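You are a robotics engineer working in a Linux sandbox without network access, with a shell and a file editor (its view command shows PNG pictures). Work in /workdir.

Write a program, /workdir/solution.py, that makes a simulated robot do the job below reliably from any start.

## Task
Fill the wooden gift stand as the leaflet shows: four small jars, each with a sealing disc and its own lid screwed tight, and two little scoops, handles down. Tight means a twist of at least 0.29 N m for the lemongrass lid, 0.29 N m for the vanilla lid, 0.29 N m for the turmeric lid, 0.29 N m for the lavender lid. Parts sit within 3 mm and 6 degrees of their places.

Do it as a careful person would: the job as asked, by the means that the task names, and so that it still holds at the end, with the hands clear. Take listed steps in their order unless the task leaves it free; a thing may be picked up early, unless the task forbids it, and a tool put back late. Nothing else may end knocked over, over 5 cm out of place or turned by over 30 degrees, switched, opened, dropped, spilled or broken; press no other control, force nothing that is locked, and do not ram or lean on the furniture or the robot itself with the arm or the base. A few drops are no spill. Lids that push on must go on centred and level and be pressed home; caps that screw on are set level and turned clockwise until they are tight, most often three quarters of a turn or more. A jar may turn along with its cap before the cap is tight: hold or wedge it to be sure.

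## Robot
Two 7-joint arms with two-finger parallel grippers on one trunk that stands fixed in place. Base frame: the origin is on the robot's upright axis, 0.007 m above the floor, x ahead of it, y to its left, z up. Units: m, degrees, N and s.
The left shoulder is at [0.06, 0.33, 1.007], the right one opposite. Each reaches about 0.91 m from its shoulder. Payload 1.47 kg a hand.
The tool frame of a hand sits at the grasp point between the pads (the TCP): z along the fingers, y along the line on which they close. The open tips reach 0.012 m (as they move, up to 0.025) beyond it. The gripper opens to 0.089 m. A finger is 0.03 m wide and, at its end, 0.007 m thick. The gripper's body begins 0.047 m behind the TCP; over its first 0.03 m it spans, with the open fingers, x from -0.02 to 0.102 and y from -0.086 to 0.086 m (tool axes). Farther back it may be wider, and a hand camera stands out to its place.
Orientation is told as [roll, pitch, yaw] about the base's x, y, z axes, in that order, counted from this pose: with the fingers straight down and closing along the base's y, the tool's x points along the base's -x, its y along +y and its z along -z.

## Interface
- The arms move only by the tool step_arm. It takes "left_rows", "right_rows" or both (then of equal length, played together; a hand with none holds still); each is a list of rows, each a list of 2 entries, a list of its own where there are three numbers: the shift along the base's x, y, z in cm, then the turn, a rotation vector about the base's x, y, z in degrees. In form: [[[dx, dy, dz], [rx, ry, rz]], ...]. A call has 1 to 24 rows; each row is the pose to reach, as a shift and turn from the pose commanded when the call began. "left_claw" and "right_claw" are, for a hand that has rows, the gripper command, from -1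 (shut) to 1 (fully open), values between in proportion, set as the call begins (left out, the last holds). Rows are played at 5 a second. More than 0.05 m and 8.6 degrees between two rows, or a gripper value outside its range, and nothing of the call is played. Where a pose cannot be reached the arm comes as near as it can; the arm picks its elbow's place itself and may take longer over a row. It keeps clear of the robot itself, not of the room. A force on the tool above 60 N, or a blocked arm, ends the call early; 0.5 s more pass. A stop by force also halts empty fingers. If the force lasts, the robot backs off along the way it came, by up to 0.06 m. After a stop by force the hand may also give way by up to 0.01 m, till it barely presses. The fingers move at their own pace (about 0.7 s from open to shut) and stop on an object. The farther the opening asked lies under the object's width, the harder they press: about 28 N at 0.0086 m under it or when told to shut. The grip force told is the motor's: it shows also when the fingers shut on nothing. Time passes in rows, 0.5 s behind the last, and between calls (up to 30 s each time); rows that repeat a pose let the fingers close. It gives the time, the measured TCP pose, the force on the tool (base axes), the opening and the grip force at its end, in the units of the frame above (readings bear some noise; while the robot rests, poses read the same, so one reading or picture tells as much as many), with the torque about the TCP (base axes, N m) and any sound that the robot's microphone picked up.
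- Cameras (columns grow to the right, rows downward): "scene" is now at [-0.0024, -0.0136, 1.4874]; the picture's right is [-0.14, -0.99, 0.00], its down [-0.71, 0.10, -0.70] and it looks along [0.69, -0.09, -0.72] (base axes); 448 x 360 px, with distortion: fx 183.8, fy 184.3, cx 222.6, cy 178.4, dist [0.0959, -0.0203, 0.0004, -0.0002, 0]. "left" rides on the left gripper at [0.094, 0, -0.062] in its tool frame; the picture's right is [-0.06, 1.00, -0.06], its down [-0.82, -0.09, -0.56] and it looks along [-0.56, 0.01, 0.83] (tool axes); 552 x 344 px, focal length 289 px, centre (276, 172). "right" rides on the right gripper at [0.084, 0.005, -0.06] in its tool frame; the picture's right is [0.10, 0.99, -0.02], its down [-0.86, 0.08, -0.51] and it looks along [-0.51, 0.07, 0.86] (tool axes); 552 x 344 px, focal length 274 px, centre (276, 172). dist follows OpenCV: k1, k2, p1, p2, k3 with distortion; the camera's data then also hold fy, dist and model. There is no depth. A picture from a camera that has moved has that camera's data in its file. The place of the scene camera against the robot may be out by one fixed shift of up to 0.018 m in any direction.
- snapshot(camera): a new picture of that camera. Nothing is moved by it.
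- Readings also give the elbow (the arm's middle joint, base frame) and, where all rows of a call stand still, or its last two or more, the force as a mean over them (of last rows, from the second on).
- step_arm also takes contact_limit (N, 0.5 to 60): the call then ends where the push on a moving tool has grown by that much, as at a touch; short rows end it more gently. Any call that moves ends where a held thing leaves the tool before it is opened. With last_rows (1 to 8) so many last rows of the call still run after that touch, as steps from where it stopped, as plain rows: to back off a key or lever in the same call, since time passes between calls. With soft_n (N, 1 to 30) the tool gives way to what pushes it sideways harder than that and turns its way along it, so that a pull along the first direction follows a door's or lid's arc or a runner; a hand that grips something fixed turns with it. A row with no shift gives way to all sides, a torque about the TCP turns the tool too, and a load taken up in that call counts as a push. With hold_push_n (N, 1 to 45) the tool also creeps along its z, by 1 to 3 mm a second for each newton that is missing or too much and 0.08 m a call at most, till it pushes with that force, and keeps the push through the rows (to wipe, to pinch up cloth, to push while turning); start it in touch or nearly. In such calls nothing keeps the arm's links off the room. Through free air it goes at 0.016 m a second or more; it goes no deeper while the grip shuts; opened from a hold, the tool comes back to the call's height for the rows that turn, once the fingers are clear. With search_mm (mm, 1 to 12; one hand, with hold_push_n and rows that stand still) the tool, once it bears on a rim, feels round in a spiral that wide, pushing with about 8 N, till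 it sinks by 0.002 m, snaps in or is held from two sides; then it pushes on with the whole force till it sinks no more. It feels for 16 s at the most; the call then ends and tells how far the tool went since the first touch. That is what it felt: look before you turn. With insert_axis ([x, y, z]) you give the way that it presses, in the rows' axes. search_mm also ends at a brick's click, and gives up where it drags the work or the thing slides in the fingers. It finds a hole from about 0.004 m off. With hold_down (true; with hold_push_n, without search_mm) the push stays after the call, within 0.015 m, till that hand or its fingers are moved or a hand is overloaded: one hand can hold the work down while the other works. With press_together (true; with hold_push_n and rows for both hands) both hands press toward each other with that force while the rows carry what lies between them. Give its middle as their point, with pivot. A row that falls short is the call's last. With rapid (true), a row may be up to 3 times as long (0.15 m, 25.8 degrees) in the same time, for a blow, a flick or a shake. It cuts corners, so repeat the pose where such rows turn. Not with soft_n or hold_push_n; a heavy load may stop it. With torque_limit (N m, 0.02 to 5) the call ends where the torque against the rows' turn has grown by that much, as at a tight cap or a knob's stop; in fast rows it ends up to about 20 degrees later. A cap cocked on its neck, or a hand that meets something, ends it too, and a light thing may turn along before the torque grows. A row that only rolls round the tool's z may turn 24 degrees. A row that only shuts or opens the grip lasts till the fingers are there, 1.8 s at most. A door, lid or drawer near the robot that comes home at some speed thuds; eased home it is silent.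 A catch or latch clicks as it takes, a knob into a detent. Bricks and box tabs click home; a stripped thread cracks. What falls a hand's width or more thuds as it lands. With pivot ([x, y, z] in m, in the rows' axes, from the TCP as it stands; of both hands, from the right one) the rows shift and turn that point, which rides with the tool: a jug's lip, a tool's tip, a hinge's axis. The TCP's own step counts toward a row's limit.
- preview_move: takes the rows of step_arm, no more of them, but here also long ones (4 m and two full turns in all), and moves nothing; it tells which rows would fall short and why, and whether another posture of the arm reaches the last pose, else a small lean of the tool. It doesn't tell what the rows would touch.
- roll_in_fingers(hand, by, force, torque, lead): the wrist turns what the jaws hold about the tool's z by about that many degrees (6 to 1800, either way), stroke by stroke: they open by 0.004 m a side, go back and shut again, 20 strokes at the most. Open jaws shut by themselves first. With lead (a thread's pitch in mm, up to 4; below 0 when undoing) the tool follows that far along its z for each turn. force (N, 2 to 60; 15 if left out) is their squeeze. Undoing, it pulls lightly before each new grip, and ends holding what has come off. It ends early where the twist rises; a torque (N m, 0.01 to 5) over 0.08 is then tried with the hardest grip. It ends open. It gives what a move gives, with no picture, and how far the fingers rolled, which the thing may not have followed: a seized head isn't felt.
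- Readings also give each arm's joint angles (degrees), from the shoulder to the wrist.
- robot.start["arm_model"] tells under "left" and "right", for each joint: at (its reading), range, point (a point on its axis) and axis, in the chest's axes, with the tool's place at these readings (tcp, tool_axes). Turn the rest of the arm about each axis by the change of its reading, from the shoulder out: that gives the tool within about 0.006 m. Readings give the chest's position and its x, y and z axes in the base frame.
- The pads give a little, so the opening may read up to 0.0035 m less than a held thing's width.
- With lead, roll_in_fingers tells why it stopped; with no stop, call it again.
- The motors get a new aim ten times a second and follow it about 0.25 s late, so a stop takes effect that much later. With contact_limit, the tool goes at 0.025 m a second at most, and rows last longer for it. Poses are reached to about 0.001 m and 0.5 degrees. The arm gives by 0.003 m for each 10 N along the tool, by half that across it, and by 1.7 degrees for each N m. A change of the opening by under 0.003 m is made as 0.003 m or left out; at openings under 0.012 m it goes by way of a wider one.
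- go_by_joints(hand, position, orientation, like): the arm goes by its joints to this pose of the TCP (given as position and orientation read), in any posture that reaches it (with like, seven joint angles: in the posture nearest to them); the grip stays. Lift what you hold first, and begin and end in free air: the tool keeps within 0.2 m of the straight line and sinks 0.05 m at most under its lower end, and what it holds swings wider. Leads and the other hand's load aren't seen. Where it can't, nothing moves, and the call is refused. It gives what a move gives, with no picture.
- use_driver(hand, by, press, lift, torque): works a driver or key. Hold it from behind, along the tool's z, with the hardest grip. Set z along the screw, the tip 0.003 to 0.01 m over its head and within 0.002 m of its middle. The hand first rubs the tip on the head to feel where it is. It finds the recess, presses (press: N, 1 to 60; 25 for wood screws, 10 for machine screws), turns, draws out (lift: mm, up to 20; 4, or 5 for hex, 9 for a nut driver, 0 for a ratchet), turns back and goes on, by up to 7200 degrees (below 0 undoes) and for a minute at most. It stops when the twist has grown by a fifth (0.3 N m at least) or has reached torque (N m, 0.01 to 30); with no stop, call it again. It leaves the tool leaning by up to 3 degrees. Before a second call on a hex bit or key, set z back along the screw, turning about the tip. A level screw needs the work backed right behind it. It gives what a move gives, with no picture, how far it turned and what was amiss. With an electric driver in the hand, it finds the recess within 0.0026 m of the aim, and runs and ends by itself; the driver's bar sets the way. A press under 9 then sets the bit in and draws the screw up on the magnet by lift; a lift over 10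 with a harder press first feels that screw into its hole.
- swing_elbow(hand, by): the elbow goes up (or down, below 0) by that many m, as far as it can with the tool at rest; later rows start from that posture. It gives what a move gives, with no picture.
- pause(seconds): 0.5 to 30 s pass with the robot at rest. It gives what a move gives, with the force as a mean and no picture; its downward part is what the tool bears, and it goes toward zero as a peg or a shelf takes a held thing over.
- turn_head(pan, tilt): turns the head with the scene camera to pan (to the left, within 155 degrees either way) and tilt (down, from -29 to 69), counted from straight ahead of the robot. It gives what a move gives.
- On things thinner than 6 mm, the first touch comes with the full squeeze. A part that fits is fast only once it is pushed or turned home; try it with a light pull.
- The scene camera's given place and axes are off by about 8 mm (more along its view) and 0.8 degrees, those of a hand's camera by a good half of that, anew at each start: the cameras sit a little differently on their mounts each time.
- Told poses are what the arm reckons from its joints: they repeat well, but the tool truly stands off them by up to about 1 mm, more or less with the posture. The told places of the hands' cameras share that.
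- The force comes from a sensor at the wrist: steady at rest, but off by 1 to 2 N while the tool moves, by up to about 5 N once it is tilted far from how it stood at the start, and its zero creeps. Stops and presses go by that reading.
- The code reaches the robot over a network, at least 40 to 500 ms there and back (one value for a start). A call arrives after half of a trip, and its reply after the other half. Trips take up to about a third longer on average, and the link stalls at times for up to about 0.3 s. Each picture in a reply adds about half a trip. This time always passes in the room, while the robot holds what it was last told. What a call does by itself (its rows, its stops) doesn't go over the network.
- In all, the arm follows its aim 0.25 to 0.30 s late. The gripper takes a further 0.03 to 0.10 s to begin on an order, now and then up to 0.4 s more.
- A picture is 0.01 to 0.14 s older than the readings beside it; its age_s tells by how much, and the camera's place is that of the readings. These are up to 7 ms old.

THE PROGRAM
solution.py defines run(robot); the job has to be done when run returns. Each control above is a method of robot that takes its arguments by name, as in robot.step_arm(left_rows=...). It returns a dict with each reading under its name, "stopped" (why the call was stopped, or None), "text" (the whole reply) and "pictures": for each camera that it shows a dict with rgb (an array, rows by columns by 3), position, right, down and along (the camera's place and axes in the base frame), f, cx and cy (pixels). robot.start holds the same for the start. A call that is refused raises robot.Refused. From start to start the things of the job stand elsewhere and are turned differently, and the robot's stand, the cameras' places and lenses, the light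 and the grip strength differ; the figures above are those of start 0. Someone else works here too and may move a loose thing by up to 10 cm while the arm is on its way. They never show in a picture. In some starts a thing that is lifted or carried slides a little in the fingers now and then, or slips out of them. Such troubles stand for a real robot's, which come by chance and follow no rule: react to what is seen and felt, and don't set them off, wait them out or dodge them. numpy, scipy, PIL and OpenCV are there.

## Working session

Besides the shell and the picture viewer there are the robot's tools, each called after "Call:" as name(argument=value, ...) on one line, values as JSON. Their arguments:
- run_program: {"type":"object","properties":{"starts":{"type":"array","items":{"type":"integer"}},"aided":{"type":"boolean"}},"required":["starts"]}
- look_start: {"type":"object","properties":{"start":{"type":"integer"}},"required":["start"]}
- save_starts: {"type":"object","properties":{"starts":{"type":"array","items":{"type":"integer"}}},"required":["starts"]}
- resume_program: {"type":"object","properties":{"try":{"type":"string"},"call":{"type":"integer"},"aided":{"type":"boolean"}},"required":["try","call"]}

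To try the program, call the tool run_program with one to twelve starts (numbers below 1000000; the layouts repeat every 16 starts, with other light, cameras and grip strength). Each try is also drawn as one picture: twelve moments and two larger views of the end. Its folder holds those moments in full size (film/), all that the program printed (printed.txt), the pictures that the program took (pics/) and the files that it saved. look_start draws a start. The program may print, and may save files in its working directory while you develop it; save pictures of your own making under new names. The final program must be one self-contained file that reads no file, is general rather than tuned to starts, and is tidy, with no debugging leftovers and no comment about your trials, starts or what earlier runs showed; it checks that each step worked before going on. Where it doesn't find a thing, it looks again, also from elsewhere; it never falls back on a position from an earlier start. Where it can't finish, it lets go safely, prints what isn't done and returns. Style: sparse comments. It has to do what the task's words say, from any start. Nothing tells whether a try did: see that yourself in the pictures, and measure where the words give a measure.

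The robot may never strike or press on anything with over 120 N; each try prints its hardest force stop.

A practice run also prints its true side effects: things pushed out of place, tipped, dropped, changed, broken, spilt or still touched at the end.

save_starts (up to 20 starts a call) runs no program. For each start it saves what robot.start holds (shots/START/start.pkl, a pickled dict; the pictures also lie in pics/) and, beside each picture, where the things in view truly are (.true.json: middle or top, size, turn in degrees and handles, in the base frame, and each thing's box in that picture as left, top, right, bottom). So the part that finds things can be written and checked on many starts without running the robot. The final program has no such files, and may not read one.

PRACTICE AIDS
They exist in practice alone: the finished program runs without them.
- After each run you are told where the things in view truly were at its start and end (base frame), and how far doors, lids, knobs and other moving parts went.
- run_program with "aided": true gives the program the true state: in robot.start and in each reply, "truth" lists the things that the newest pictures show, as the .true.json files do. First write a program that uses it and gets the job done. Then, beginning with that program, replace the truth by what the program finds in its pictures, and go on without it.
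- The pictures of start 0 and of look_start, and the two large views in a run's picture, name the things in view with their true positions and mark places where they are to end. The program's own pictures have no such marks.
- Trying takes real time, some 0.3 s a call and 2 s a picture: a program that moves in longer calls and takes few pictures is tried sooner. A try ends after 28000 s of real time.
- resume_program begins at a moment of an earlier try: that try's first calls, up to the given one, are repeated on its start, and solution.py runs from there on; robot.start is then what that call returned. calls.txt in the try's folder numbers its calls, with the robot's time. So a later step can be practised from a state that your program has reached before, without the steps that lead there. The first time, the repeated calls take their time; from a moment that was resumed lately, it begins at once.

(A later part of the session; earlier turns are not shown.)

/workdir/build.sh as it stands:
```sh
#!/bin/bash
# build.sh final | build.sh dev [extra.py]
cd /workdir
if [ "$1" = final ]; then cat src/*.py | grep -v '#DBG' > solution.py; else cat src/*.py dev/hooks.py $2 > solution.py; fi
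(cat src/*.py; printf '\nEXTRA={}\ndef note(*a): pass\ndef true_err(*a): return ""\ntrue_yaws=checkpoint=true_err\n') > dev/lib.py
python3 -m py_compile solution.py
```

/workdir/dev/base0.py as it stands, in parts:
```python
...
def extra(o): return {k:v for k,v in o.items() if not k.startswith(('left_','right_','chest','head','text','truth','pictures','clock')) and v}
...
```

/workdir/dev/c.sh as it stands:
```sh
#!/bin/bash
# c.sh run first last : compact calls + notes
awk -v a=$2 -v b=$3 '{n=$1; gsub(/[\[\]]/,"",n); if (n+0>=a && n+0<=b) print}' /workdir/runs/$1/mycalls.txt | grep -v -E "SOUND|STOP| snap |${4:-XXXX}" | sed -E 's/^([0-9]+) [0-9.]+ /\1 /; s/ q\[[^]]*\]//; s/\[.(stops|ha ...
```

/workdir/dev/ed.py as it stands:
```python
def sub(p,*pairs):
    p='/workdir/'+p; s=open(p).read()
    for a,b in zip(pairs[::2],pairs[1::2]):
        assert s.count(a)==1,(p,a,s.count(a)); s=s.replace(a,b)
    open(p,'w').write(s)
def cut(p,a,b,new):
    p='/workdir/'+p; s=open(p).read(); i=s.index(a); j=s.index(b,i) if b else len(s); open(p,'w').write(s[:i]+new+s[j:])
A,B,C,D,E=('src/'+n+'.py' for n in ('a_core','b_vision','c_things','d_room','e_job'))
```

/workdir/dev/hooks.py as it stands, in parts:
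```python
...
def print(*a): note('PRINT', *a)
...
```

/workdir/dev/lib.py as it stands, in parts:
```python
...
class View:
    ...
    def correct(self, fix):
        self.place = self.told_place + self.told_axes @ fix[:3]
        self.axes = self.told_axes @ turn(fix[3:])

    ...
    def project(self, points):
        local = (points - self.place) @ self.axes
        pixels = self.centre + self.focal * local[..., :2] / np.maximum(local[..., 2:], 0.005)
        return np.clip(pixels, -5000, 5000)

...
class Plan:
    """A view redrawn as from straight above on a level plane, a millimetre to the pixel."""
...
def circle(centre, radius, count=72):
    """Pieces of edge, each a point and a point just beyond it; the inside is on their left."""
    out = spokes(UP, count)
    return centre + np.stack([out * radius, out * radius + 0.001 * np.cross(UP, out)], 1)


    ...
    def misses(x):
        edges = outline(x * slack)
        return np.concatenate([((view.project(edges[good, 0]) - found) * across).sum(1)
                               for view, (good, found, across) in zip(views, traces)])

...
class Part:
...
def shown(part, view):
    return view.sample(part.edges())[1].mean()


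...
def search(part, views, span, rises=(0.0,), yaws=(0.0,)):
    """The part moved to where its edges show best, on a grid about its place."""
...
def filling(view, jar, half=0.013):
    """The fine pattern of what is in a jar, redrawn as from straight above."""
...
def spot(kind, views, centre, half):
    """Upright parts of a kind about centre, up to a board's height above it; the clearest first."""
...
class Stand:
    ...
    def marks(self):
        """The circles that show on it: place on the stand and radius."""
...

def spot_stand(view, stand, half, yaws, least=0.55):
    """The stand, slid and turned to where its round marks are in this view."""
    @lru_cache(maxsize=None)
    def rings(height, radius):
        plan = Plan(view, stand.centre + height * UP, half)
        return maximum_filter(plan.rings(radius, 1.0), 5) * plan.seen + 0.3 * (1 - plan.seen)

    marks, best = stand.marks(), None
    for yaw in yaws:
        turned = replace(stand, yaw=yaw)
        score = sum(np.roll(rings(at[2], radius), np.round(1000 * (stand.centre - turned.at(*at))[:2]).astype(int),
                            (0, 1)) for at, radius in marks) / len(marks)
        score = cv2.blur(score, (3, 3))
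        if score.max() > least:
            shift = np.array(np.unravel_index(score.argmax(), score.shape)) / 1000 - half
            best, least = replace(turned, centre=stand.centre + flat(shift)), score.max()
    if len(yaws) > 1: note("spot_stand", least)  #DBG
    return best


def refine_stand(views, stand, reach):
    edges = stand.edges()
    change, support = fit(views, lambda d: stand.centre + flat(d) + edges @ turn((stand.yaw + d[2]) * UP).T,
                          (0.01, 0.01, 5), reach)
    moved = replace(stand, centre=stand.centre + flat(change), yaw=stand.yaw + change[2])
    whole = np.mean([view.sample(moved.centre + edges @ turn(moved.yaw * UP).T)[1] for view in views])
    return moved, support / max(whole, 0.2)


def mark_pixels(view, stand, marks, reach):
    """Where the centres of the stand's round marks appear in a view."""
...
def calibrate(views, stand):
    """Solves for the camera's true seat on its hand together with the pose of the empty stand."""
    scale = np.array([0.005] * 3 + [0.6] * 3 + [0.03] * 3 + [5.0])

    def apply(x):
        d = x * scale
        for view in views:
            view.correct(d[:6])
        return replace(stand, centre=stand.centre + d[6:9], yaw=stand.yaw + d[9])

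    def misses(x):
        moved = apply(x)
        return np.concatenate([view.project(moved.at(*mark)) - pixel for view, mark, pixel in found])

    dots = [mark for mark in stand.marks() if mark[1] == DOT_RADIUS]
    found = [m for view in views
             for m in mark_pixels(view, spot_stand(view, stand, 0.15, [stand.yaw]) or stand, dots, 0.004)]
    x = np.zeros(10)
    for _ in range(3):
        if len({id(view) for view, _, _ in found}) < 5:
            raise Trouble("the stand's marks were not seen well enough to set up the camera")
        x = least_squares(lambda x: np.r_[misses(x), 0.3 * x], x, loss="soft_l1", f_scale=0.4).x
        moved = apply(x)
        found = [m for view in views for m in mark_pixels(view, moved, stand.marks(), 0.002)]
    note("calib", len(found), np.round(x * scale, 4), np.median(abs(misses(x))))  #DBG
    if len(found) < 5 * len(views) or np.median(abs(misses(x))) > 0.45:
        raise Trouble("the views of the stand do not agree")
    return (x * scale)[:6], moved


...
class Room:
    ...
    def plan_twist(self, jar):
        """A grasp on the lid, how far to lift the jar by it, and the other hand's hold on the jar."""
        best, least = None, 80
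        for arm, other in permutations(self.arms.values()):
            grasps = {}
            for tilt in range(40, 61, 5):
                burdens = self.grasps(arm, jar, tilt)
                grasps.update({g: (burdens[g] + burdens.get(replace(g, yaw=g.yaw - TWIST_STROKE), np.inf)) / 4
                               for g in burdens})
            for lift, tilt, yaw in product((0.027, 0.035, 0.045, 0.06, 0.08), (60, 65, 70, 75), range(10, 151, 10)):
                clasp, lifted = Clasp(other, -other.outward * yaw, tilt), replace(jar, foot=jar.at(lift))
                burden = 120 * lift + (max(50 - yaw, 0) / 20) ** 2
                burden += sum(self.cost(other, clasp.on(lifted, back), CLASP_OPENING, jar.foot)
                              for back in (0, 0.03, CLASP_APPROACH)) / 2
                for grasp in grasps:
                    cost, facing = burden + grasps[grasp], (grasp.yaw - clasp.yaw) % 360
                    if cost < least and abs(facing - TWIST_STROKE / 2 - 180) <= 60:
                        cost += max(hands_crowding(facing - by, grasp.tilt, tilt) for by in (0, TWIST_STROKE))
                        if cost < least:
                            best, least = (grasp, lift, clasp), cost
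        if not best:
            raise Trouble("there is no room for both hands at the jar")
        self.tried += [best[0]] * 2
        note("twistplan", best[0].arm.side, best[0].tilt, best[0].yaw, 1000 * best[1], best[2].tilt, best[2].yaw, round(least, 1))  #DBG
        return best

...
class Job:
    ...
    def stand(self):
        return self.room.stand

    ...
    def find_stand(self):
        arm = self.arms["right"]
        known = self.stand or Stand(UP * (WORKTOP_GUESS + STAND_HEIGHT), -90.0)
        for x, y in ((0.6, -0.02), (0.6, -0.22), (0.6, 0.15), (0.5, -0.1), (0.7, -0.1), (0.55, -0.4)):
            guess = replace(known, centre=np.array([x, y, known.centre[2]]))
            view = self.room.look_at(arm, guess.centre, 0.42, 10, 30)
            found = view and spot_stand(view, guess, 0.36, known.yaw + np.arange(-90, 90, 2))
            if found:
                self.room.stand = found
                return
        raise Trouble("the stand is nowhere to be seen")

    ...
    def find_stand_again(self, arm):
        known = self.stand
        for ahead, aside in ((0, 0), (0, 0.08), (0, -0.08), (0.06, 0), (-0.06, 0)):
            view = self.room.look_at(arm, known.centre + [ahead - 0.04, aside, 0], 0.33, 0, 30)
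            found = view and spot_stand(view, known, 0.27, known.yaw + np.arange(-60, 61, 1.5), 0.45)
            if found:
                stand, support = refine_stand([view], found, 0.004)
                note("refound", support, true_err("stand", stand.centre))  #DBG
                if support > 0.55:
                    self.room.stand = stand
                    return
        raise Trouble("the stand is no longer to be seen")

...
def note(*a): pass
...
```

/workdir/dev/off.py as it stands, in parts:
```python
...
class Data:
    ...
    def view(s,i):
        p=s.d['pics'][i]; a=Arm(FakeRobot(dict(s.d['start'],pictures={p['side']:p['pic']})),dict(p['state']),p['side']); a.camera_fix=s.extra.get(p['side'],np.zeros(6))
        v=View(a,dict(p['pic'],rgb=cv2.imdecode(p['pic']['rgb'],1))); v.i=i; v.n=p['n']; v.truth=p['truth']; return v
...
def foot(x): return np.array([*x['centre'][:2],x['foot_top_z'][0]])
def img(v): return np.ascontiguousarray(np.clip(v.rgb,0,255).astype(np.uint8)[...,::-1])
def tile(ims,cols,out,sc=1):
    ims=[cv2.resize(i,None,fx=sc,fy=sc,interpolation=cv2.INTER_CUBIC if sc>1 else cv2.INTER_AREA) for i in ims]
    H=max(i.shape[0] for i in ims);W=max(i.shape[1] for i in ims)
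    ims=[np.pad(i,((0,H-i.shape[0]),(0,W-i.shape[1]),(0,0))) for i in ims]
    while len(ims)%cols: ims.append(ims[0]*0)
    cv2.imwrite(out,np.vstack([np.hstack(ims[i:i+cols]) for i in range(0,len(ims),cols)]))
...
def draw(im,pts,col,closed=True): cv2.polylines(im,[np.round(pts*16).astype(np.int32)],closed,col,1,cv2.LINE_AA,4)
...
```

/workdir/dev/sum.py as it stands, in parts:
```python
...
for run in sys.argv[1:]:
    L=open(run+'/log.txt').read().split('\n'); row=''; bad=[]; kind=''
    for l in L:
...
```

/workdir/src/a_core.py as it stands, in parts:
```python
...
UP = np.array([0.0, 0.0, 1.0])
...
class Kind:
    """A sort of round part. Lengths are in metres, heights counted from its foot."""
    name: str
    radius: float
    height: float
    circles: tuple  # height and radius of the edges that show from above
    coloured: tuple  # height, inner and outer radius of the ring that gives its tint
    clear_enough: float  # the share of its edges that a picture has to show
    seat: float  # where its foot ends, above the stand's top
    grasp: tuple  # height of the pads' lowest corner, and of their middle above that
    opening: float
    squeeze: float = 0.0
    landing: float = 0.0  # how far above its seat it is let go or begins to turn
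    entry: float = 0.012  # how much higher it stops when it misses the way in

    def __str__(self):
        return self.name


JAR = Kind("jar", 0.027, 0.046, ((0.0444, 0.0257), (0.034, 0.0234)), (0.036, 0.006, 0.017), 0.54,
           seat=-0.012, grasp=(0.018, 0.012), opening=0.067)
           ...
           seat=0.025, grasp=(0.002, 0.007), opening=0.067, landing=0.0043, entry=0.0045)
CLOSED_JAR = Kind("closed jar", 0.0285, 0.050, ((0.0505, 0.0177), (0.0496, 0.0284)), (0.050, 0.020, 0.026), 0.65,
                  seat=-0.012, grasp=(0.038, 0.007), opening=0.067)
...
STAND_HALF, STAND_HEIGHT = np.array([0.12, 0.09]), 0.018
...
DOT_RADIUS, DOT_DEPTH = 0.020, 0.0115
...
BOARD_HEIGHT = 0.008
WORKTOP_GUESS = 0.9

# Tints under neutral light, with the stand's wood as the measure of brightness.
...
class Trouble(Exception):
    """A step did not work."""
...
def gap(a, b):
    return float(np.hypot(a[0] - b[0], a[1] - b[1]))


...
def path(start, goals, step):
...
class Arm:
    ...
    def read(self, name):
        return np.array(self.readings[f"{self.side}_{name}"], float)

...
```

```bash
cd /workdir; grep -H -E "TROUBLE|CRASH|Error|SOUND" runs/025_*/log.txt | sed 's/runs\///; s/\/log.txt//' | cut -c1-170; echo; tail -22 runs/025_start35/log.txt | cut -c1-150; echo; dev/c.sh 025_start33 84 102; tail -4 runs/025_start33/log.txt | cut -c1-200
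```

```text
025_start32:[88] TROUBLE lemongrass the jar does not lie still
025_start32:[109] TROUBLE lemongrass the jar does not lie still
025_start33:[91] SOUND ['heard: crash']
025_start33:[102] CRASH Traceback (most recent call last):
025_start33:AttributeError: 'NoneType' object has no attribute 'foot'
025_start33:[102] PRINT CRASH
025_start35:[20] TROUBLE looking round the views of the stand do not agree
025_start35:[37] TROUBLE looking round the views of the stand do not agree
025_start35:[54] TROUBLE looking round the views of the stand do not agree
025_start35:[54] CRASH Traceback (most recent call last):
025_start35:IndexError: list index out of range
025_start35:[54] PRINT CRASH
025_start37:[168] TROUBLE the fingers did not get hold of the lid
025_start40:[108] TROUBLE the jar is no longer where it was
025_start43:[283] TROUBLE the scoop is no longer where it was
025_start47:[211] TROUBLE the lid does not lie still

[20] == looking round
[23] spot_stand 0.6933
[37] calib 55 [-0.0054 -0.0043 -0.0035 -0.9149  0.939   1.7442  0.0013  0.0041 -0.0111 -2.5728] 0.6551
[37] TROUBLE looking round the views of the stand do not agree
[37] PRINT looking round: the views of the stand do not agree
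[37] == looking round
[40] spot_stand 0.7028
[54] calib 63 [-0.0049 -0.0014 -0.0023 -0.4505  0.4771  0.5452 -0.0001  0.0052 -0.0107 -0.869 ] 0.7186
[54] TROUBLE looking round the views of the stand do not agree
[54] PRINT looking round: the views of the stand do not agree
[54] mode 1
[54] CRASH Traceback (most recent call last):
  File "solution.py", line 1720, in run
    try: (globals().get('dev_run') or _run)(_W)
         ~~~~~~~~~~~~~~~~~~~~~~~~~~~~~~~~~~^^^^
  File "solution.py", line 1771, in dev_run
    for j, i in enumerate(order): drop(DISC if (j < 3) == (mode == 1) else LID, sites[i][1], sites[i][0])
                                                                                ~~~~~^^^
IndexError: list index out of range

[54] PRINT CRASH
[54] END real 86 cpu 11 pics 24

84 l [2] [.5194 .2951 .9919] [.0 20.3 -159.8] F[.0 .2 -.2] T0.0 w0.0668/.0 ngrass jar [.525 .297 .926] y99 t0 
85 l [4 11] [.5198 .295 .9459] [.0 20.2 -159.8] F[.1 .1 .0] T-.01 w0.0668/.2 ngrass jar [.525 .297 .926] y99 t0 
86 l [2 -1.0] [.5194 .2952 .9461] [-.1 19.9 -160.0] F[.0 .0 -.1] T-.01 w0.0535/27.3 ngrass jar [.524 .297 .926] y98 t0 
87 l [7] [.5194 .2946 .9713] [-.1 20.0 -160.0] F[-.1 .3 -1.3] T-.01 w0.0535/27.6 ngrass jar [.524 .296 .951] y98 t0 
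[88] follow .8462 [-.6 0. -1. ]
[88] load jar ERR [ .3 .5 -.5] t0 lemo
89 l [22] [.5475 .22 1.0591] [.1 20.0 -180.0] F[-.1 .3 -.9] T-.01 w0.0535/27.5 ngrass jar [.552 .22 1.039] y78 t0 
90 l [2 .506] [.5475 .2205 1.059] [.1 20.0 -179.9] F[.0 .2 -.2] T-.01 w0.0668/.0 
[90] DROP jar [-.0257 .2345 .103 ]
91 l [3] [.5475 .2205 1.1198] [.1 20.1 -179.9] F[.1 .1 -.2] T0.0 w0.0668/.1 ['heard: crash']
[91] plan jar lavender left 20 -70 -70 .0000 1.1000 clear 28.0000
92 l [9] [.3595 .4101 1.2173] [-.2 5.0 179.7] F[.0 .0 .0] T0.0 w0.0668/.1 
93 l [12 .506] [.5616 .2657 1.0099] [.0 20.0 110.0] F[-.1 .1 -.2] T0.01 w0.0668/.1 
95 l [3] [.5765 .2148 .9928] [.1 19.9 110.1] F[-.1 .2 -.3] T0.02 w0.0668/.1 vender jar [.578 .211 .926] y103 t0 
[96] take jar .8056 .7049 .0000 ERR [-.3 -.1 -.7] t0 lave
97 l [2] [.5764 .2151 .9918] [.1 20.0 110.1] F[-.1 .2 -.2] T0.02 w0.0668/.1 vender jar [.578 .211 .926] y103 t0 
98 l [4 11] [.5757 .2156 .9464] [.0 20.0 110.1] F[.0 .2 -.1] T0.01 w0.0668/.2 vender jar [.578 .211 .926] y103 t0 
99 l [2 -1.0] [.5757 .2156 .9466] [.0 20.0 110.1] F[.0 .3 -.1] T0.01 w0.0535/27.9 vender jar [.577 .211 .926] y103 t0 
100 l [7] [.5758 .2152 .9713] [.0 20.0 110.1] F[-.1 .3 -.9] T0.02 w0.0535/27.2 vender jar [.578 .211 .95] y103 t0 
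[101] follow .8177 [0. 0. 0.]
[101] load jar ERR [-.5 -.6 0. ] t0 lave
102 l [24] [.5755 .2157 1.0014] [-.1 20.0 110.1] F[.0 .4 .0] T0.01 w0.0215/3.0 vender jar [.574 .21 .926] y100 t0 row 5  LEFT
[102] CRASH Traceback (most recent call last):
[102] PRINT CRASH
[102] END real 173 cpu 17 pics 36
AttributeError: 'NoneType' object has no attribute 'foot'

[102] PRINT CRASH
[102] END real 173 cpu 17 pics 36
```

```bash
cd /workdir/dev && head -5 ../runs/025_start35/log.txt | cut -c1-160; cat > ../tmp/c1.py <<'E'
import sys; sys.path.insert(0,'/workdir/dev')
from off import *
D=Data('/workdir/runs/025_start35')
print([ (x['name'],x['size'],x['centre'],x['foot_top_z']) for x in D.known.values() if 'stand' in x['name']])
st=Stand(np.array([.652,.076,.909]),-87.)
ims=[]
for i in range(0,8):
    v=D.view(i); im=img(v)
    for at,r in st.marks(): draw(im,v.project(circle(st.at(*at),r)[:,0]),(0,0,255))
    ims.append(im)
tile(ims,3,'/workdir/tmp/a.png',0.9)
E
python3 ../tmp/c1.py
```

```text
[0] == looking round
[6] spot_stand 0.7011
[20] calib 56 [-0.0046 -0.0017 -0.0033 -0.5397  0.7954  0.3662  0.0007  0.0032 -0.0087 -1.3003] 0.7007
[20] TROUBLE looking round the views of the stand do not agree
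[20] PRINT looking round: the views of the stand do not agree
[('gift stand', [0.24, 0.18, 0.018], [0.652, 0.076, 0.9], [0.891, 0.909])]
```

View /workdir/tmp/a.png

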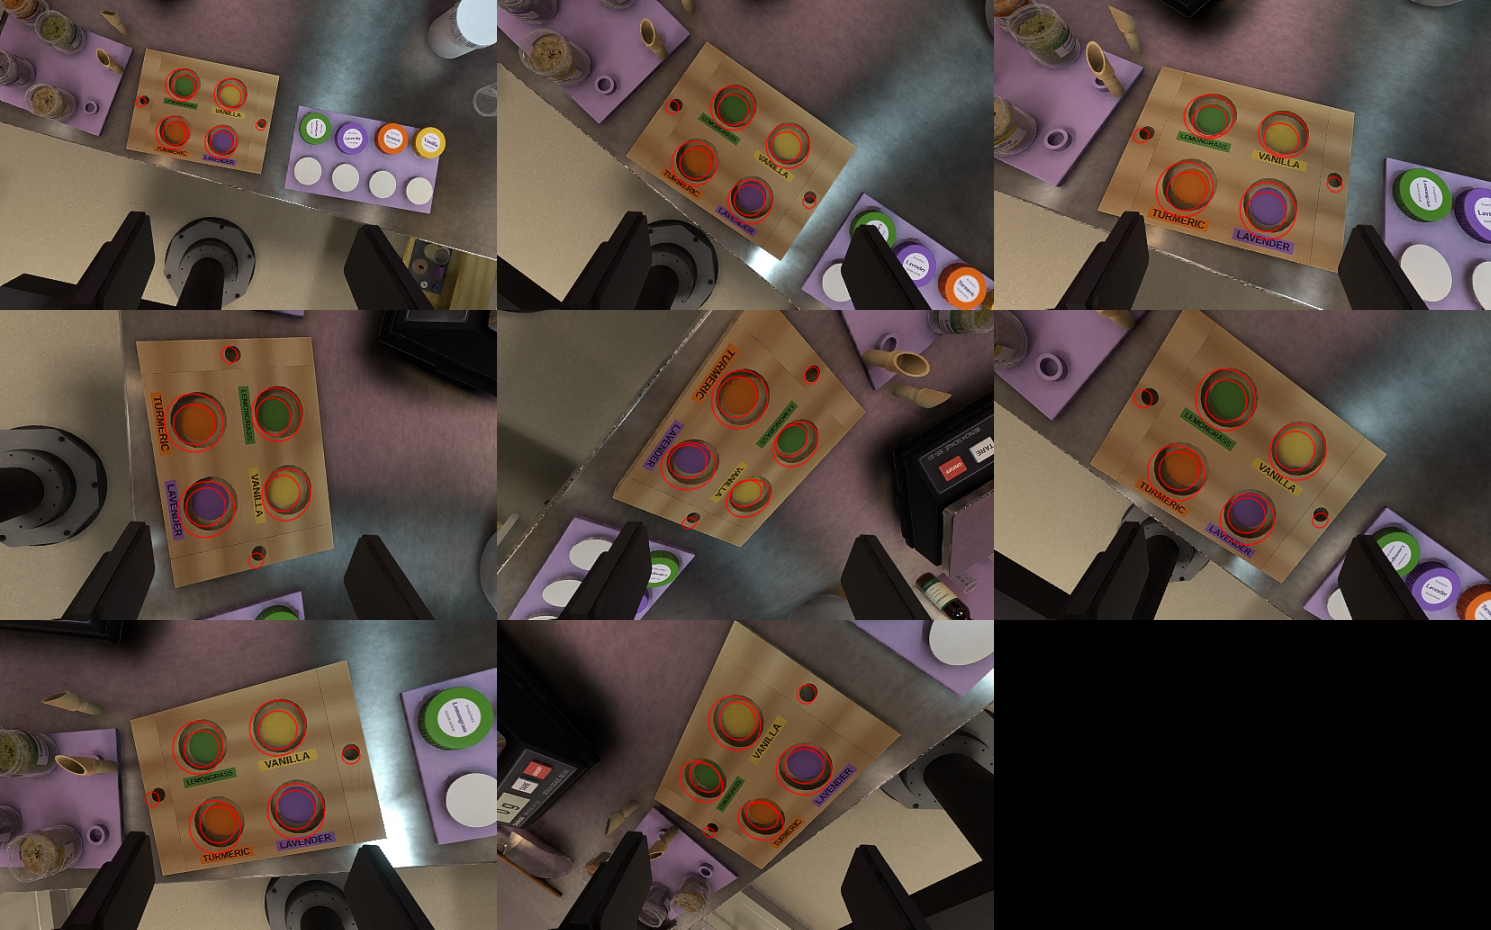

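```bash
cd /workdir/dev && cat > ../tmp/c2.py <<'E'
import sys; sys.path.insert(0,'/workdir/dev')
from off import *
D=Data('/workdir/runs/025_start35')
g=Stand(np.array([.6,-.02,.918]),-90.)
st=spot_stand(D.view(0),g,0.36,-90+np.arange(-90,90,2)); print(st)
views=[D.view(i) for i in range(1,8)]
dots=[m for m in st.marks() if m[1]==DOT_RADIUS]
T=Stand(np.array([.652,.076,.909]),-87.)
for v in views:
    s=spot_stand(v,st,0.15,[st.yaw])
    f=mark_pixels(v,s or st,dots,0.004)
    print(v.i,s and np.round(1000*(s.centre-st.centre)),[np.round(p-v.project(T.at(*m)),1) for _,m,p in f], v.focal,v.centre)
print([ (p['n'],p['pic'].get('age_s'),p['pic'].get('dist'),p['pic'].get('fy')) for p in D.d['pics'][:8]], D.d['pics'][0]['pic'].keys())
ls=lib.least_squares
def spy(f,x,**k):
    r=ls(f,x,**k)
    if len(x)==10:
        m=f(r.x)[:-10]; print(len(m)//2,np.round(r.x,2),np.median(abs(m)))
    return r
lib.least_squares=spy
try: calibrate(views,st)
except Trouble as t: print(t)
E
python3 ../tmp/c2.py
```

```text
Stand(centre=array([0.655, 0.071, 0.918]), yaw=np.int64(-86), sites={}, filled=set())
1 [2. 6. 0.] [array([ 3.5, -3.7]), array([ 3. , -2.6]), array([ 2.5, -5. ]), array([ 5.7, -4.7])] 272.2 [276. 172.]
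2 [-2.  4.  0.] [array([ 1.9, -1.9])] 272.2 [276. 172.]
3 None [array([4.9, 3.3])] 272.2 [276. 172.]
4 None [array([2.3, 6.5]), array([3. , 5.5])] 272.2 [276. 172.]
5 None [array([ 4.2, -2.3]), array([10.7, -0.3])] 272.2 [276. 172.]
6 None [array([ 2. , -5.7])] 272.2 [276. 172.]
7 None [array([-4.4, -0.6]), array([ 1.7, -4.2]), array([-3. , -5.2])] 272.2 [276. 172.]
[(6, 0.028, None, None), (8, 0.032, None, None), (10, 0.036, None, None), (12, 0.025, None, None), (14, 0.052, None, None), (16, 0.022, None, None), (18, 0.052, None, None), (20, 0.053, None, None)] dict_keys(['position', 'right', 'down', 'along', 'f', 'cx', 'cy', 'age_s', 'rgb'])
14 [-0.25 -0.87  0.43 -1.32  0.59 -1.36  0.07  0.07 -0.21  0.04] 0.9283199461927012
29 [-0.61 -0.51 -0.2  -0.99  0.99 -0.85  0.04  0.09 -0.25 -0.07] 0.5821564743077516
45 [-0.91 -0.34 -0.66 -0.9   1.33  0.61  0.02  0.11 -0.29 -0.26] 0.4191954106389204
the views of the stand do not agree
```

```bash
cd /workdir && cat > tmp/p.py <<'E'
import sys; sys.path.insert(0,'/workdir/dev')
from ed import *
cut(C,'def spot_stand(','def refine_stand(','''def spot_stand(view, stand, half, turns, rises=(0.0,), least=0.45):
    """The stand, slid, turned and raised to where its round marks are in this view."""
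    @lru_cache(maxsize=None)
    def rings(height, radius):
        plan = Plan(view, stand.centre + height * UP, half)
        return maximum_filter(plan.rings(radius, 1.0), 5) * plan.seen + 0.3 * (1 - plan.seen)

    marks, best = stand.marks(), None
    for rise, by in product(rises, turns):
        turned = replace(stand, yaw=stand.yaw + by)
        score = sum(np.roll(rings(rise + at[2], radius), np.round(1000 * (stand.centre - turned.at(*at))[:2]).astype(int),
                            (0, 1)) for at, radius in marks) / len(marks)
        score = cv2.blur(score, (3, 3))
        if score.max() > least:
            shift = np.array(np.unravel_index(score.argmax(), score.shape)) / 1000 - half
            best, least = replace(turned, centre=stand.centre + [*shift, rise]), score.max()
    if len(turns) > 9: note("spot_stand", least)  #DBG
    return best


''')
sub(C,'''    found = [m for view in views
             for m in mark_pixels(view, spot_stand(view, stand, 0.15, [stand.yaw]) or stand, dots, 0.004)]
    x = np.zeros(10)
    for _ in range(3):
        if len({id(view) for view, _, _ in found}) < 5:
            raise Trouble("the stand's marks were not seen well enough to set up the camera")
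        x = least_squares(lambda x: np.r_[misses(x), 0.3 * x], x, loss="soft_l1", f_scale=0.4).x
        moved = apply(x)
        found = [m for view in views for m in mark_pixels(view, moved, stand.marks(), 0.002)]
''','''    seen = [(view, spot_stand(view, stand, 0.15, (-3, 0, 3), WORKTOP_RISES)) for view in views]
    found = [m for view, rough in seen if rough for m in mark_pixels(view, rough, dots, 0.004)]
    x = np.zeros(10)
    for reach in (None, 0.003, 0.002, 0.002, 0.002):
        if reach:
            found = [m for view in views for m in mark_pixels(view, apply(x), stand.marks(), reach)]
        if len({id(view) for view, _, _ in found}) < (5 if reach else 3):
            raise Trouble("the stand's marks were not seen well enough to set up the camera")
        x = least_squares(lambda x: np.r_[misses(x), 0.3 * x], x, loss="soft_l1", f_scale=0.4).x
''','''    return (x * scale)[:6], moved
''','''    return (x * scale)[:6], apply(x)
''')
sub(A,'WORKTOP_GUESS = 0.9\n','WORKTOP_GUESS, WORKTOP_RISES = 0.9, np.arange(-0.03, 0.031, 0.006)\n')
sub(E,'spot_stand(view, guess, 0.36, known.yaw + np.arange(-90, 90, 2))','spot_stand(view, guess, 0.36, np.arange(-90, 90, 2), WORKTOP_RISES[1::2], 0.55)',
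'spot_stand(view, known, 0.27, known.yaw + np.arange(-60, 61, 1.5), 0.45)','spot_stand(view, known, 0.27, np.arange(-60, 61, 1.5))')
E
python3 tmp/p.py && ./build.sh dev && cat > tmp/c3.py <<'E'
import sys,re,time; sys.path.insert(0,'/workdir/dev')
from off import *
rng=np.random.default_rng(int(sys.argv[1])); runs=sorted(glob.glob('/workdir/runs/02[35]_*'))[int(sys.argv[1])::2]
log=[]; lib.note=lambda *a: log.append(a)
for r in runs:
    D=Data(r); ns=[int(x) for x in re.findall(r'\[(\d+)\] calib',open(r+'/log.txt').read())]
    T=[x for x in D.truth if 'stand' in x['name']][0]; out=''
    for k in range(2):
        err=k*rng.normal(size=6)*[.004,.004,.006,.6,.6,.6]; t=time.time()
        def V(i):
            v=D.view(i); v.correct(err); v.told_place,v.told_axes=v.place,v.axes; return v
        g=Stand(np.array([.6,-.02,.918+k*rng.uniform(-.008,.008)]),-90.)
        st=spot_stand(V(0),g,0.36,np.arange(-90,90,2),WORKTOP_RISES[1::2],0.55); s=log[-1][1]
        views=[V(i) for i,p in enumerate(D.d['pics']) if i and p['n']<=ns[0]]
        try: fix,m=calibrate(views,st); out+=f" | {s:.2f} dz{1000*(st.centre[2]-T['foot_top_z'][1]):.0f} n{log[-1][1]} {log[-1][3]:.2f} {np.round(1000*(m.centre-[*T['centre'][:2],T['foot_top_z'][1]]),1)}"
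        except Trouble as e: out+=f' | FAIL {e}'
    print(r[-7:],out,round(time.time()-t),flush=True)
E
(python3 tmp/c3.py 0 > tmp/o1 & python3 tmp/c3.py 1 > tmp/o2; wait); cat tmp/o1 tmp/o2
```

```text
start16  | 0.84 dz7 n70 0.08 [ 0.2 -0.4 -0.8] | 0.85 dz12 n70 0.07 [ 0.2 -0.4 -0.8] 12
start19  | 0.83 dz-3 n70 0.05 [0.4 0.2 0.1] | 0.82 dz5 n70 0.06 [0.4 0.2 0.1] 12
start21  | 0.83 dz2 n70 0.07 [-1.  -0.1 -0.1] | 0.82 dz-1 n70 0.07 [-1.  -0.1 -0. ] 12
start24  | 0.85 dz-5 n70 0.08 [ 0.5  0.  -0.5] | 0.85 dz1 n70 0.08 [ 0.6  0.  -0.5] 12
start27  | 0.85 dz-4 n70 0.05 [ 0.3 -0.4 -0.5] | 0.84 dz2 n70 0.05 [ 0.3 -0.4 -0.5] 12
start29  | 0.80 dz-5 n70 0.07 [0.2 0.3 0.3] | 0.81 dz-13 n70 0.08 [0.2 0.3 0.3] 12
start32  | 0.81 dz-5 n70 0.10 [ 0.5  0.6 -0.3] | 0.81 dz0 n70 0.11 [ 0.5  0.6 -0.3] 12
start34  | 0.81 dz-8 n70 0.12 [-0.6  0.  -0.8] | 0.81 dz-4 n70 0.12 [-0.5  0.  -0.8] 12
start36  | 0.83 dz-4 n70 0.08 [-0.3 -0.3  0.2] | 0.83 dz4 n70 0.07 [-0.3 -0.3  0.2] 11
start38  | 0.82 dz-7 n70 0.06 [ 0.8  0.2 -0.1] | 0.82 dz-13 n70 0.07 [ 0.8  0.2 -0.2] 11
start40  | 0.84 dz-17 n68 0.10 [ 0.2  0.7 -0.2] | 0.83 dz-10 n68 0.11 [ 0.2  0.7 -0.2] 11
start43  | 0.85 dz-4 n70 0.11 [ 0.3  0.6 -0.9] | 0.85 dz-6 n70 0.11 [ 0.3  0.7 -0.9] 12
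start18  | 0.82 dz-8 n70 0.08 [ 0.2  1.5 -0.4] | 0.81 dz-3 n70 0.08 [ 0.2  1.5 -0.4] 12
start20  | 0.84 dz-4 n70 0.14 [ 0.5 -0.8  0.5] | 0.84 dz-8 n70 0.13 [ 0.5 -0.8  0.5] 12
start23  | 0.82 dz-3 n69 0.08 [-0.3 -0.1  0.1] | 0.82 dz-2 n69 0.08 [-0.3 -0.1  0.1] 13
start26  | 0.84 dz-9 n70 0.08 [-0.3  0.4  0.3] | 0.85 dz-15 n70 0.08 [-0.3  0.4  0.3] 12
start28  | 0.84 dz6 n70 0.10 [ 0.3  0.2 -0.5] | 0.84 dz12 n70 0.10 [ 0.3  0.1 -0.5] 12
start30  | 0.81 dz-1 n62 0.10 [ 0.5 -0.1  0.5] | 0.82 dz-8 n63 0.10 [ 0.5 -0.1  0.5] 12
start33  | 0.81 dz5 n67 0.12 [-0.1  0.  -1. ] | 0.80 dz15 n67 0.13 [-0.1  0.  -1. ] 12
start35  | 0.82 dz-3 n70 0.07 [-0.2  0.  -0.5] | 0.82 dz5 n70 0.07 [-0.2  0.  -0.4] 11
start37  | 0.83 dz-10 n70 0.11 [ 0.3 -0.2 -0.4] | 0.82 dz-4 n70 0.11 [ 0.3 -0.2 -0.4] 12
start39  | 0.84 dz-3 n69 0.12 [ 0.5  1.3 -0.6] | 0.84 dz2 n69 0.11 [ 0.5  1.3 -0.6] 11
start41  | 0.83 dz-8 n70 0.09 [-1.7  0.5  0.7] | 0.83 dz-2 n70 0.09 [-1.6  0.5  0.7] 11
start47  | 0.82 dz-6 n70 0.09 [-0.8  0.4 -1.2] | 0.83 dz-11 n70 0.09 [-0.8  0.4 -1.2] 12
```

```bash
cd /workdir && grep -E "take|survey jar lemon|plan jar|near" runs/025_start32/log.txt | head -14 | cut -c1-120; dev/c.sh 025_start37 164 168; dev/c.sh 025_start47 211 211; echo; dev/c.sh 016_start10 60 64 "follow|load"; dev/c.sh 020_start0 64 67 "follow|load";  dev/c.sh 020_start3 121 124 "follow|load"; dev/c.sh 016_start6 366 370 "follow|load"
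```

```text
[61] survey jar lemongrass 0.6361 ERR [  4.2   0.1 -10.4] t0 lemo
[61] plan jar turmeric left 20 -40 -40 0.0000 0.6000 clear 15.3000
[66] take jar 0.8125 0.5938 0.0000 ERR [ 0.5 -1.1 -1.2] t0 turm
[83] plan jar lemongrass left 40 40 0 0.0000 3.8000 clear 10.0000
[88] take jar 0.5625 0.4514 0.0000 ERR [ 0.7 -1.  -1.2] t0 lemo
[104] survey jar lemongrass 0.6304 ERR [  4.6  -0.2 -10.9] t0 lemo
[104] plan jar lemongrass left 40 40 20 0.0000 7.1000 clear 10.4000
[109] take jar 0.6250 0.4028 0.0000 ERR [ 0.4 -0.3 -1.2] t0 lemo
[126] survey jar lemongrass 0.6507 ERR [ 4.5 -0.6 -9.7] t0 lemo
[126] plan jar lemongrass left 45 60 -90 0.0000 6.4000 clear 8.5000
[131] take jar 0.6181 0.6042 0.0000 ERR [ 0.3 -0.4 -1.2] t0 lemo
[149] plan jar lavender left 20 90 -50 0.0000 2.6000 clear 10.5000
[154] take jar 0.6806 0.5347 0.0000 ERR [ 0.5  0.8 -1.2] t0 lave
[174] plan jar vanilla left 20 -20 -50 0.0000 0.3000 clear 30.8000
[164] take lid .9583 .8958 .0000 ERR [ .1 -.4 .4] t0 turm
165 r [2] [.6671 -.38 .963] [.1 19.9 140.0] F[-.3 -.2 .7] T0.02 w0.0677/.0 rmeric lid [.668 -.38 .912] y-97 t0 
166 r [4 7] [.6678 -.3792 .9487] [-.1 19.9 139.9] F[-.7 -.1 1.8] T0.02 w0.0677/.3 rmeric lid [.668 -.38 .914] y-97 t3 row 6  TOUCH
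167 r [2 .506] [.6677 -.3796 .9489] [.0 19.9 140.0] F[-.4 .0 1.3] T0.01 w0.0677/.0 rmeric lid [.668 -.38 .913] y-97 t2 
168 r [3] [.6667 -.3791 .9624] [.1 19.9 140.0] F[-.6 -.3 .2] T0.04 w0.0677/.1 rmeric lid [.668 -.38 .912] y-97 t0 
[168] TROUBLE the fingers did not get hold of the lid
[168] plan lid lavender right 20 30 40 .0000 4.6000 clear 13.4000
[211] take lid .5208 .4688 4.8000 ERR [12.5 24. -1.3] t0 lemo
[211] TROUBLE the lid does not lie still

60 l [4 11] [.7124 .1098 .9493] [.0 20.0 120.1] F[-.4 -.2 .1] T0.02 w0.0667/.1 rmeric jar [.715 .106 .928] y103 t0 
61 l [2 -1.0] [.7125 .11 .9496] [.1 20.0 120.1] F[-.2 -.3 .0] T0.02 w0.0539/28.0 rmeric jar [.715 .106 .928] y103 t0 
62 l [7] [.7128 .1098 .9742] [.0 20.0 120.1] F[-.3 .0 -1.8] T0.01 w0.0539/27.9 rmeric jar [.715 .106 .953] y103 t0 
64 l [20] [.7128 .1105 1.0613] [.1 19.8 120.0] F[-.2 -.4 -.1] T0.02 w0.0/21.1 row 5  LEFT
[64] TROUBLE turmeric jar the jar slipped out of the fingers
[64] == turmeric jar
64 l [7] [.5194 .1839 .9694] [-.1 20.1 119.7] F[-.8 -.1 -.9] T0.06 w0.0536/28.0 rmeric jar [.522 .179 .949] y-84 t0 
66 l [19] [.52 .1842 1.0591] [.0 20.0 119.9] F[-.7 .1 .3] T0.04 w0.0128/3.5 row 5  LEFT
67 r pause [1] [.3604 -.4101 1.2169] [.0 5.2 -179.8] F[-.2 .6 .3] T-.01 w0.0887/.0 
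[67] TROUBLE turmeric jar the jar slipped out of the fingers
[67] PRINT turmeric jar: the jar slipped out of the fingers
[67] == turmeric jar
121 l [7] [.6322 .4015 .967] [.0 24.9 -159.9] F[-.3 -.1 -1.5] T0.0 w0.054/27.2 vender jar [.638 .403 .946] y108 t0 
123 l [20] [.6042 .2511 1.0101] [.0 25.2 172.7] F[.0 -.2 .6] T0.0 w0.0/22.0 row 10  LEFT
124 r pause [1] [.3601 -.4096 1.2172] [.1 4.9 179.9] F[.2 -.1 -.1] T0.0 w0.0888/.0 
[124] TROUBLE lavender jar the jar slipped out of the fingers
[124] PRINT lavender jar: the jar slipped out of the fingers
[124] == lavender jar
366 r [4 7] [.6866 -.2989 .942] [.0 35.1 149.9] F[.5 .8 .7] T-.08 w0.0668/.1 ngrass lid [.689 -.301 .921] y131 t0 
367 r [2 -1.0] [.6866 -.299 .9422] [.0 35.1 149.9] F[.7 1.0 .4] T-.11 w0.0568/28.1 ngrass lid [.689 -.301 .921] y130 t0 
368 r [7] [.6868 -.2992 .9672] [.0 35.1 149.9] F[.6 .9 .0] T-.1 w0.0568/27.6 ngrass lid [.69 -.301 .946] y130 t0 
370 r [21] [.6867 -.2914 1.0162] [.2 34.9 151.9] F[.3 .9 .2] T-.08 w0.0/19.9 row 4  LEFT
[370] TROUBLE lemongrass lid the lid slipped out of the fingers
[370] == lemongrass lid
```

```bash
cd /workdir && cat > dev/margins.py <<'E'
# margins.py runs... : lowest scores of each check
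import sys,re,collections,numpy as np
d=collections.defaultdict(list)
for r in sys.argv[1:]:
    kind=''
    for l in open(r+'/log.txt'):
        l=l.replace('closed jar','closed'); w=l.split()
        if len(w)<3: continue
        f=[float(x) for x in re.findall(r'(?<![\d\[])-?\d\.\d{4}\b',l)]; t=r.split('start')[1]+w[0]
        if w[1]=='plan': kind=w[2]
        if w[1]=='twistplan': kind='closed'
        if not f: continue
        if w[1]=='take': d['near '+w[2]].append((f[0],t)); d['exact '+w[2]].append((f[1],t))
        if w[1] in('survey','inspect'): d[w[1]+' '+w[2]].append((f[0],t))
        if w[1] in('under',): d[w[1]+' for '+kind].append((f[0],t))
        if w[1]=='follow': d['follow '+kind].append((max(f[:2]),t))
        if w[1] in('track','refound','spot_stand'): d[w[1]].append((f[0],t))
        if w[1]=='speckle': d[w[1]].append((-f[0],t))
for k,v in sorted(d.items()):
    v=sorted(x for x in v if x[0]!=0); print(f'{k:15s} n{len(v):4d} med {v[len(v)//2][0]:.2f} 5% {v[len(v)//20][0]:.2f} low',' '.join(f'{a:.2f}@{b}' for a,b in v[:3]))
E
python3 dev/margins.py runs/02[035]_*
```

```text
exact closed    n  75 med 0.91 5% 0.69 low 0.49@10[657] 0.62@0[991] 0.66@3[646]
exact disc      n 105 med 0.96 5% 0.70 low 0.63@0[232] 0.63@24[149] 0.65@0[197]
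exact jar       n 127 med 0.70 5% 0.53 low 0.40@32[109] 0.41@3[201] 0.45@32[88]
exact lid       n 101 med 0.91 5% 0.64 low 0.47@47[211] 0.62@0[698] 0.62@39[150]
exact scoop     n  59 med 0.94 5% 0.66 low 0.54@9[812] 0.65@40[126] 0.66@3[718]
follow closed   n 221 med 0.75 5% 0.56 low 0.50@20[517] 0.51@20[483] 0.51@20[538]
follow disc     n 241 med 0.61 5% 0.49 low 0.32@34[206] 0.35@20[185] 0.42@34[221]
follow jar      n 351 med 0.78 5% 0.63 low 0.48@26[135] 0.49@32[141] 0.49@26[133]
follow lid      n 377 med 0.76 5% 0.65 low 0.41@32[233] 0.57@34[182] 0.58@20[300]
inspect closed  n  74 med 0.91 5% 0.68 low 0.50@10[652] 0.59@0[1020] 0.64@19[517]
inspect disc    n  93 med 0.88 5% 0.53 low 0.45@0[262] 0.47@0[253] 0.52@3[410]
inspect jar     n 114 med 0.73 5% 0.57 low 0.54@19[91] 0.54@24[144] 0.54@3[263]
inspect lid     n  72 med 0.91 5% 0.69 low 0.64@0[941] 0.65@0[692] 0.68@4[585]
inspect scoop   n  40 med 0.94 5% 0.77 low 0.65@3[736] 0.74@15[598] 0.77@19[631]
near closed     n  75 med 0.97 5% 0.88 low 0.51@10[657] 0.88@10[714] 0.88@20[512]
near disc       n 105 med 1.00 5% 1.00 low 1.00@0[197] 1.00@0[232] 1.00@0[388]
near jar        n 127 med 0.84 5% 0.56 low 0.52@3[201] 0.53@38[88] 0.53@29[106]
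near lid        n 101 med 0.99 5% 0.85 low 0.52@47[211] 0.69@32[228] 0.77@23[343]
near scoop      n  59 med 0.93 5% 0.83 low 0.56@15[603] 0.82@9[812] 0.83@16[559]
refound         n  51 med 0.99 5% 0.96 low 0.94@28[409] 0.94@28[401] 0.96@32[174]
speckle         n  93 med -0.04 5% -0.06 low -0.07@29[252] -0.06@29[201] -0.06@29[226]
spot_stand      n  85 med 0.82 5% 0.75 low 0.69@35[23] 0.70@35[6] 0.70@35[40]
survey disc     n 216 med 0.98 5% 0.89 low 0.84@18[48] 0.84@0[331] 0.85@0[286]
survey jar      n 147 med 0.77 5% 0.56 low 0.54@3[196] 0.54@3[777] 0.54@3[536]
survey lid      n 275 med 0.96 5% 0.86 low 0.71@29[49] 0.82@0[286] 0.82@0[890]
survey scoop    n 152 med 0.93 5% 0.73 low 0.69@3[406] 0.70@3[811] 0.70@3[777]
track           n 774 med 0.96 5% 0.72 low 0.40@28[399] 0.40@28[403] 0.40@28[407]
under for disc  n  74 med 0.92 5% 0.69 low 0.54@9[236] 0.67@20[183] 0.68@18[240]
under for lid   n  78 med 0.99 5% 0.74 low 0.71@6[529] 0.72@0[954] 0.72@9[502]
```

```bash
cd /workdir && cat > tmp/j1.py <<'E'
import sys,re,time; sys.path.insert(0,'/workdir/dev')
from off import *
from itertools import combinations
runs=sorted(glob.glob('/workdir/runs/02[035]_*'))[int(sys.argv[1])::2]
object.__setattr__(JAR,'clear_enough',0.3)
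def agree(jar,views):
    views=[v for v in views if shown(jar,v)>0.6]
    f=[filling(v,jar).ravel() for v in views]
    return np.mean([a@b/(np.sqrt((a@a)*(b@b))+0.02*len(a)) for a,b in combinations(f,2)] or [0])
for r in runs:
    D=Data(r); L=open(r+'/log.txt').read(); m=re.search(r'\[(\d+)\] survey jar',L)
    if not m: continue
    idx={p['n']:i for i,p in enumerate(D.d['pics'])}
    i=idx[int(m.group(1))]; views=[D.view(k) for k in range(i-2,i+1)]
    for v in views: v.arm.cast=D.extra['leftcast']
    T=[x for x in views[0].truth if x['name'].startswith('small')]
    c=D.stand.at(0,0,-STAND_HEIGHT)+[0,.27,0]
    for p in spot(JAR,views,c,0.26):
        t=min(T,key=lambda x:gap(x['centre'],p.foot)); eye=np.mean([v.place for v in views],0); ray=p.top-eye; ray/=ray[2]
        zs=c[2]+np.arange(-.004,.0131,.0005); sc=[agree(replace(p,foot=p.foot+ray*(z-p.foot[2])),views) for z in zs]; k=np.argmax(sc)
        print('S',r[-2:],int(gap(t['centre'],p.foot)<.012),f'{p.support:.2f} {sc[k]:.2f} {1000*(p.foot[2]-foot(t)[2]):.1f} {1000*(zs[k]-foot(t)[2]):.1f} {1000*gap(p.foot,foot(t)):.1f} {1000*gap(p.foot+ray*(zs[k]-p.foot[2]),foot(t)):.1f}')
    for n,a,b in re.findall(r'\[(\d+)\] take jar (\S+) (\S+)',L)+[(n,a,'I') for n,a in re.findall(r'\[(\d+)\] inspect jar (\S+)',L)]:
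        if int(n) not in idx: continue
        i=idx[int(n)]; views=[D.view(i-1),D.view(i)]; ov=views[0 if b=='I' else 1]
        t=min([x for x in ov.truth if x['name'].startswith('small')],key=lambda x:gap(x['centre'],ov.tool[0])); ok=gap(t['centre'],ov.tool[0])<.025
        p=Part(JAR,foot(t) if ok else np.r_[ov.tool[0][:2],foot(t)[2]])
        sc=[agree(replace(p,foot=p.at(z)),views) for z in np.arange(-.003,.0031,.0003)]
        print('I' if b=='I' else 'T',r[-2:],int(ok),a if b=='I' else b,f'{max(sc):.2f}',0,f'{np.argmax(sc)*.3-3:.1f}',0,0)
E
(python3 tmp/j1.py 0 > tmp/o1 & python3 tmp/j1.py 1 > tmp/o2; wait); cat tmp/o1 tmp/o2 > tmp/o; python3 - <<'E'
import numpy as np
R=[l.split() for l in open('/workdir/tmp/o')]
np.set_printoptions(precision=2,suppress=True,linewidth=200)
for k in 'STI':
  for ok in '10':
    a=np.array([[float(x) for x in r[3:]] for r in R if r[0]==k and r[2]==ok])
    if len(a): print(k,ok,len(a)); print(np.percentile(a,[0,3,50,97,100],axis=0).T[[0,1,2,3,4,5] if (k,ok)==('S','1') else [0,1,3] if ok=='1' else [0,1]])
E
```

```text
S 1 124
[[  0.55   0.6    0.78   0.87   0.89]
 [  0.     0.28   0.67   0.75   0.8 ]
 [-12.5   -5.72  -0.7    1.46   2.8 ]
 [-13.2   -3.99  -1.8   -0.18   0.6 ]
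 [  0.1    0.2    0.8    4.13   6.6 ]
 [  0.1    0.2    0.8    3.32  11.9 ]]
S 0 125
[[ 0.3   0.31  0.45  0.56  0.61]
 [-0.13 -0.01  0.05  0.21  0.36]]
T 1 126
[[ 0.4   0.52  0.7   0.85  0.94]
 [ 0.05  0.31  0.71  0.8   0.83]
 [-3.   -3.   -1.5   0.    3.  ]]
T 0 1
[[0.48 0.48 0.48 0.48 0.48]
 [0.02 0.02 0.02 0.02 0.02]]
I 1 113
[[ 0.54  0.55  0.73  0.87  0.89]
 [ 0.22  0.34  0.66  0.75  0.76]
 [-3.   -2.89 -1.5  -0.3   0.6 ]]
I 0 1
[[ 0.63  0.63  0.63  0.63  0.63]
 [-0.01 -0.01 -0.01 -0.01 -0.01]]
```

```bash
cd /workdir && awk '$3==1{print $4+$5,$0}' tmp/o | sort -n | head -14; echo; awk '$3==0{print $4+$5,$0}' tmp/o | sort -n | tail -6; awk '$1=="S" && $3==1 && ($7<-4.5 || $9>3)' tmp/o
```

```text
0.4632 T t3 1 0.4132 0.05 0 3.0 0 0
0.5328 T 32 1 0.4028 0.13 0 -2.7 0 0
0.55 S 27 1 0.55 0.00 -0.7 -13.0 0.5 8.4
0.57 S 32 1 0.57 0.00 0.4 -13.2 4.4 11.9
0.7714 T 32 1 0.4514 0.32 0 -2.4 0 0
0.7842 T 32 1 0.6042 0.18 0 -2.1 0 0
0.79 S t3 1 0.60 0.19 1.0 -1.9 1.7 1.9
0.8082 I 19 1 0.5382 0.27 0 -1.8 0 0
0.8329 I 32 1 0.5729 0.26 0 -2.4 0 0
0.9214 I 32 1 0.7014 0.22 0 -1.5 0 0
0.9289 T t3 1 0.6389 0.29 0 -2.7 0 0
0.9347 T 32 1 0.5347 0.40 0 -3.0 0 0
0.9604 T 32 1 0.5104 0.45 0 -3.0 0 0
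0.97 S t3 1 0.72 0.25 -0.4 -2.4 2.1 2.4

0.65 S t6 0 0.45 0.20 -0.5 -11.1 186.4 196.3
0.66 S 27 0 0.61 0.05 -12.5 -10.5 167.9 167.1
0.67 S 18 0 0.58 0.09 -6.4 3.1 162.0 156.7
0.69 S t1 0 0.43 0.26 -0.8 4.2 191.0 186.8
0.72 S 30 0 0.40 0.32 3.7 5.3 136.6 135.4
0.83 S 34 0 0.47 0.36 0.1 -3.4 191.4 194.5
S 27 1 0.55 0.00 -0.7 -13.0 0.5 8.4
S 32 1 0.59 0.43 -12.5 -4.2 6.6 3.2
S 32 1 0.59 0.42 0.1 -3.7 4.2 5.0
S 32 1 0.57 0.00 0.4 -13.2 4.4 11.9
S 18 1 0.67 0.80 -6.2 -3.9 4.9 3.6
```

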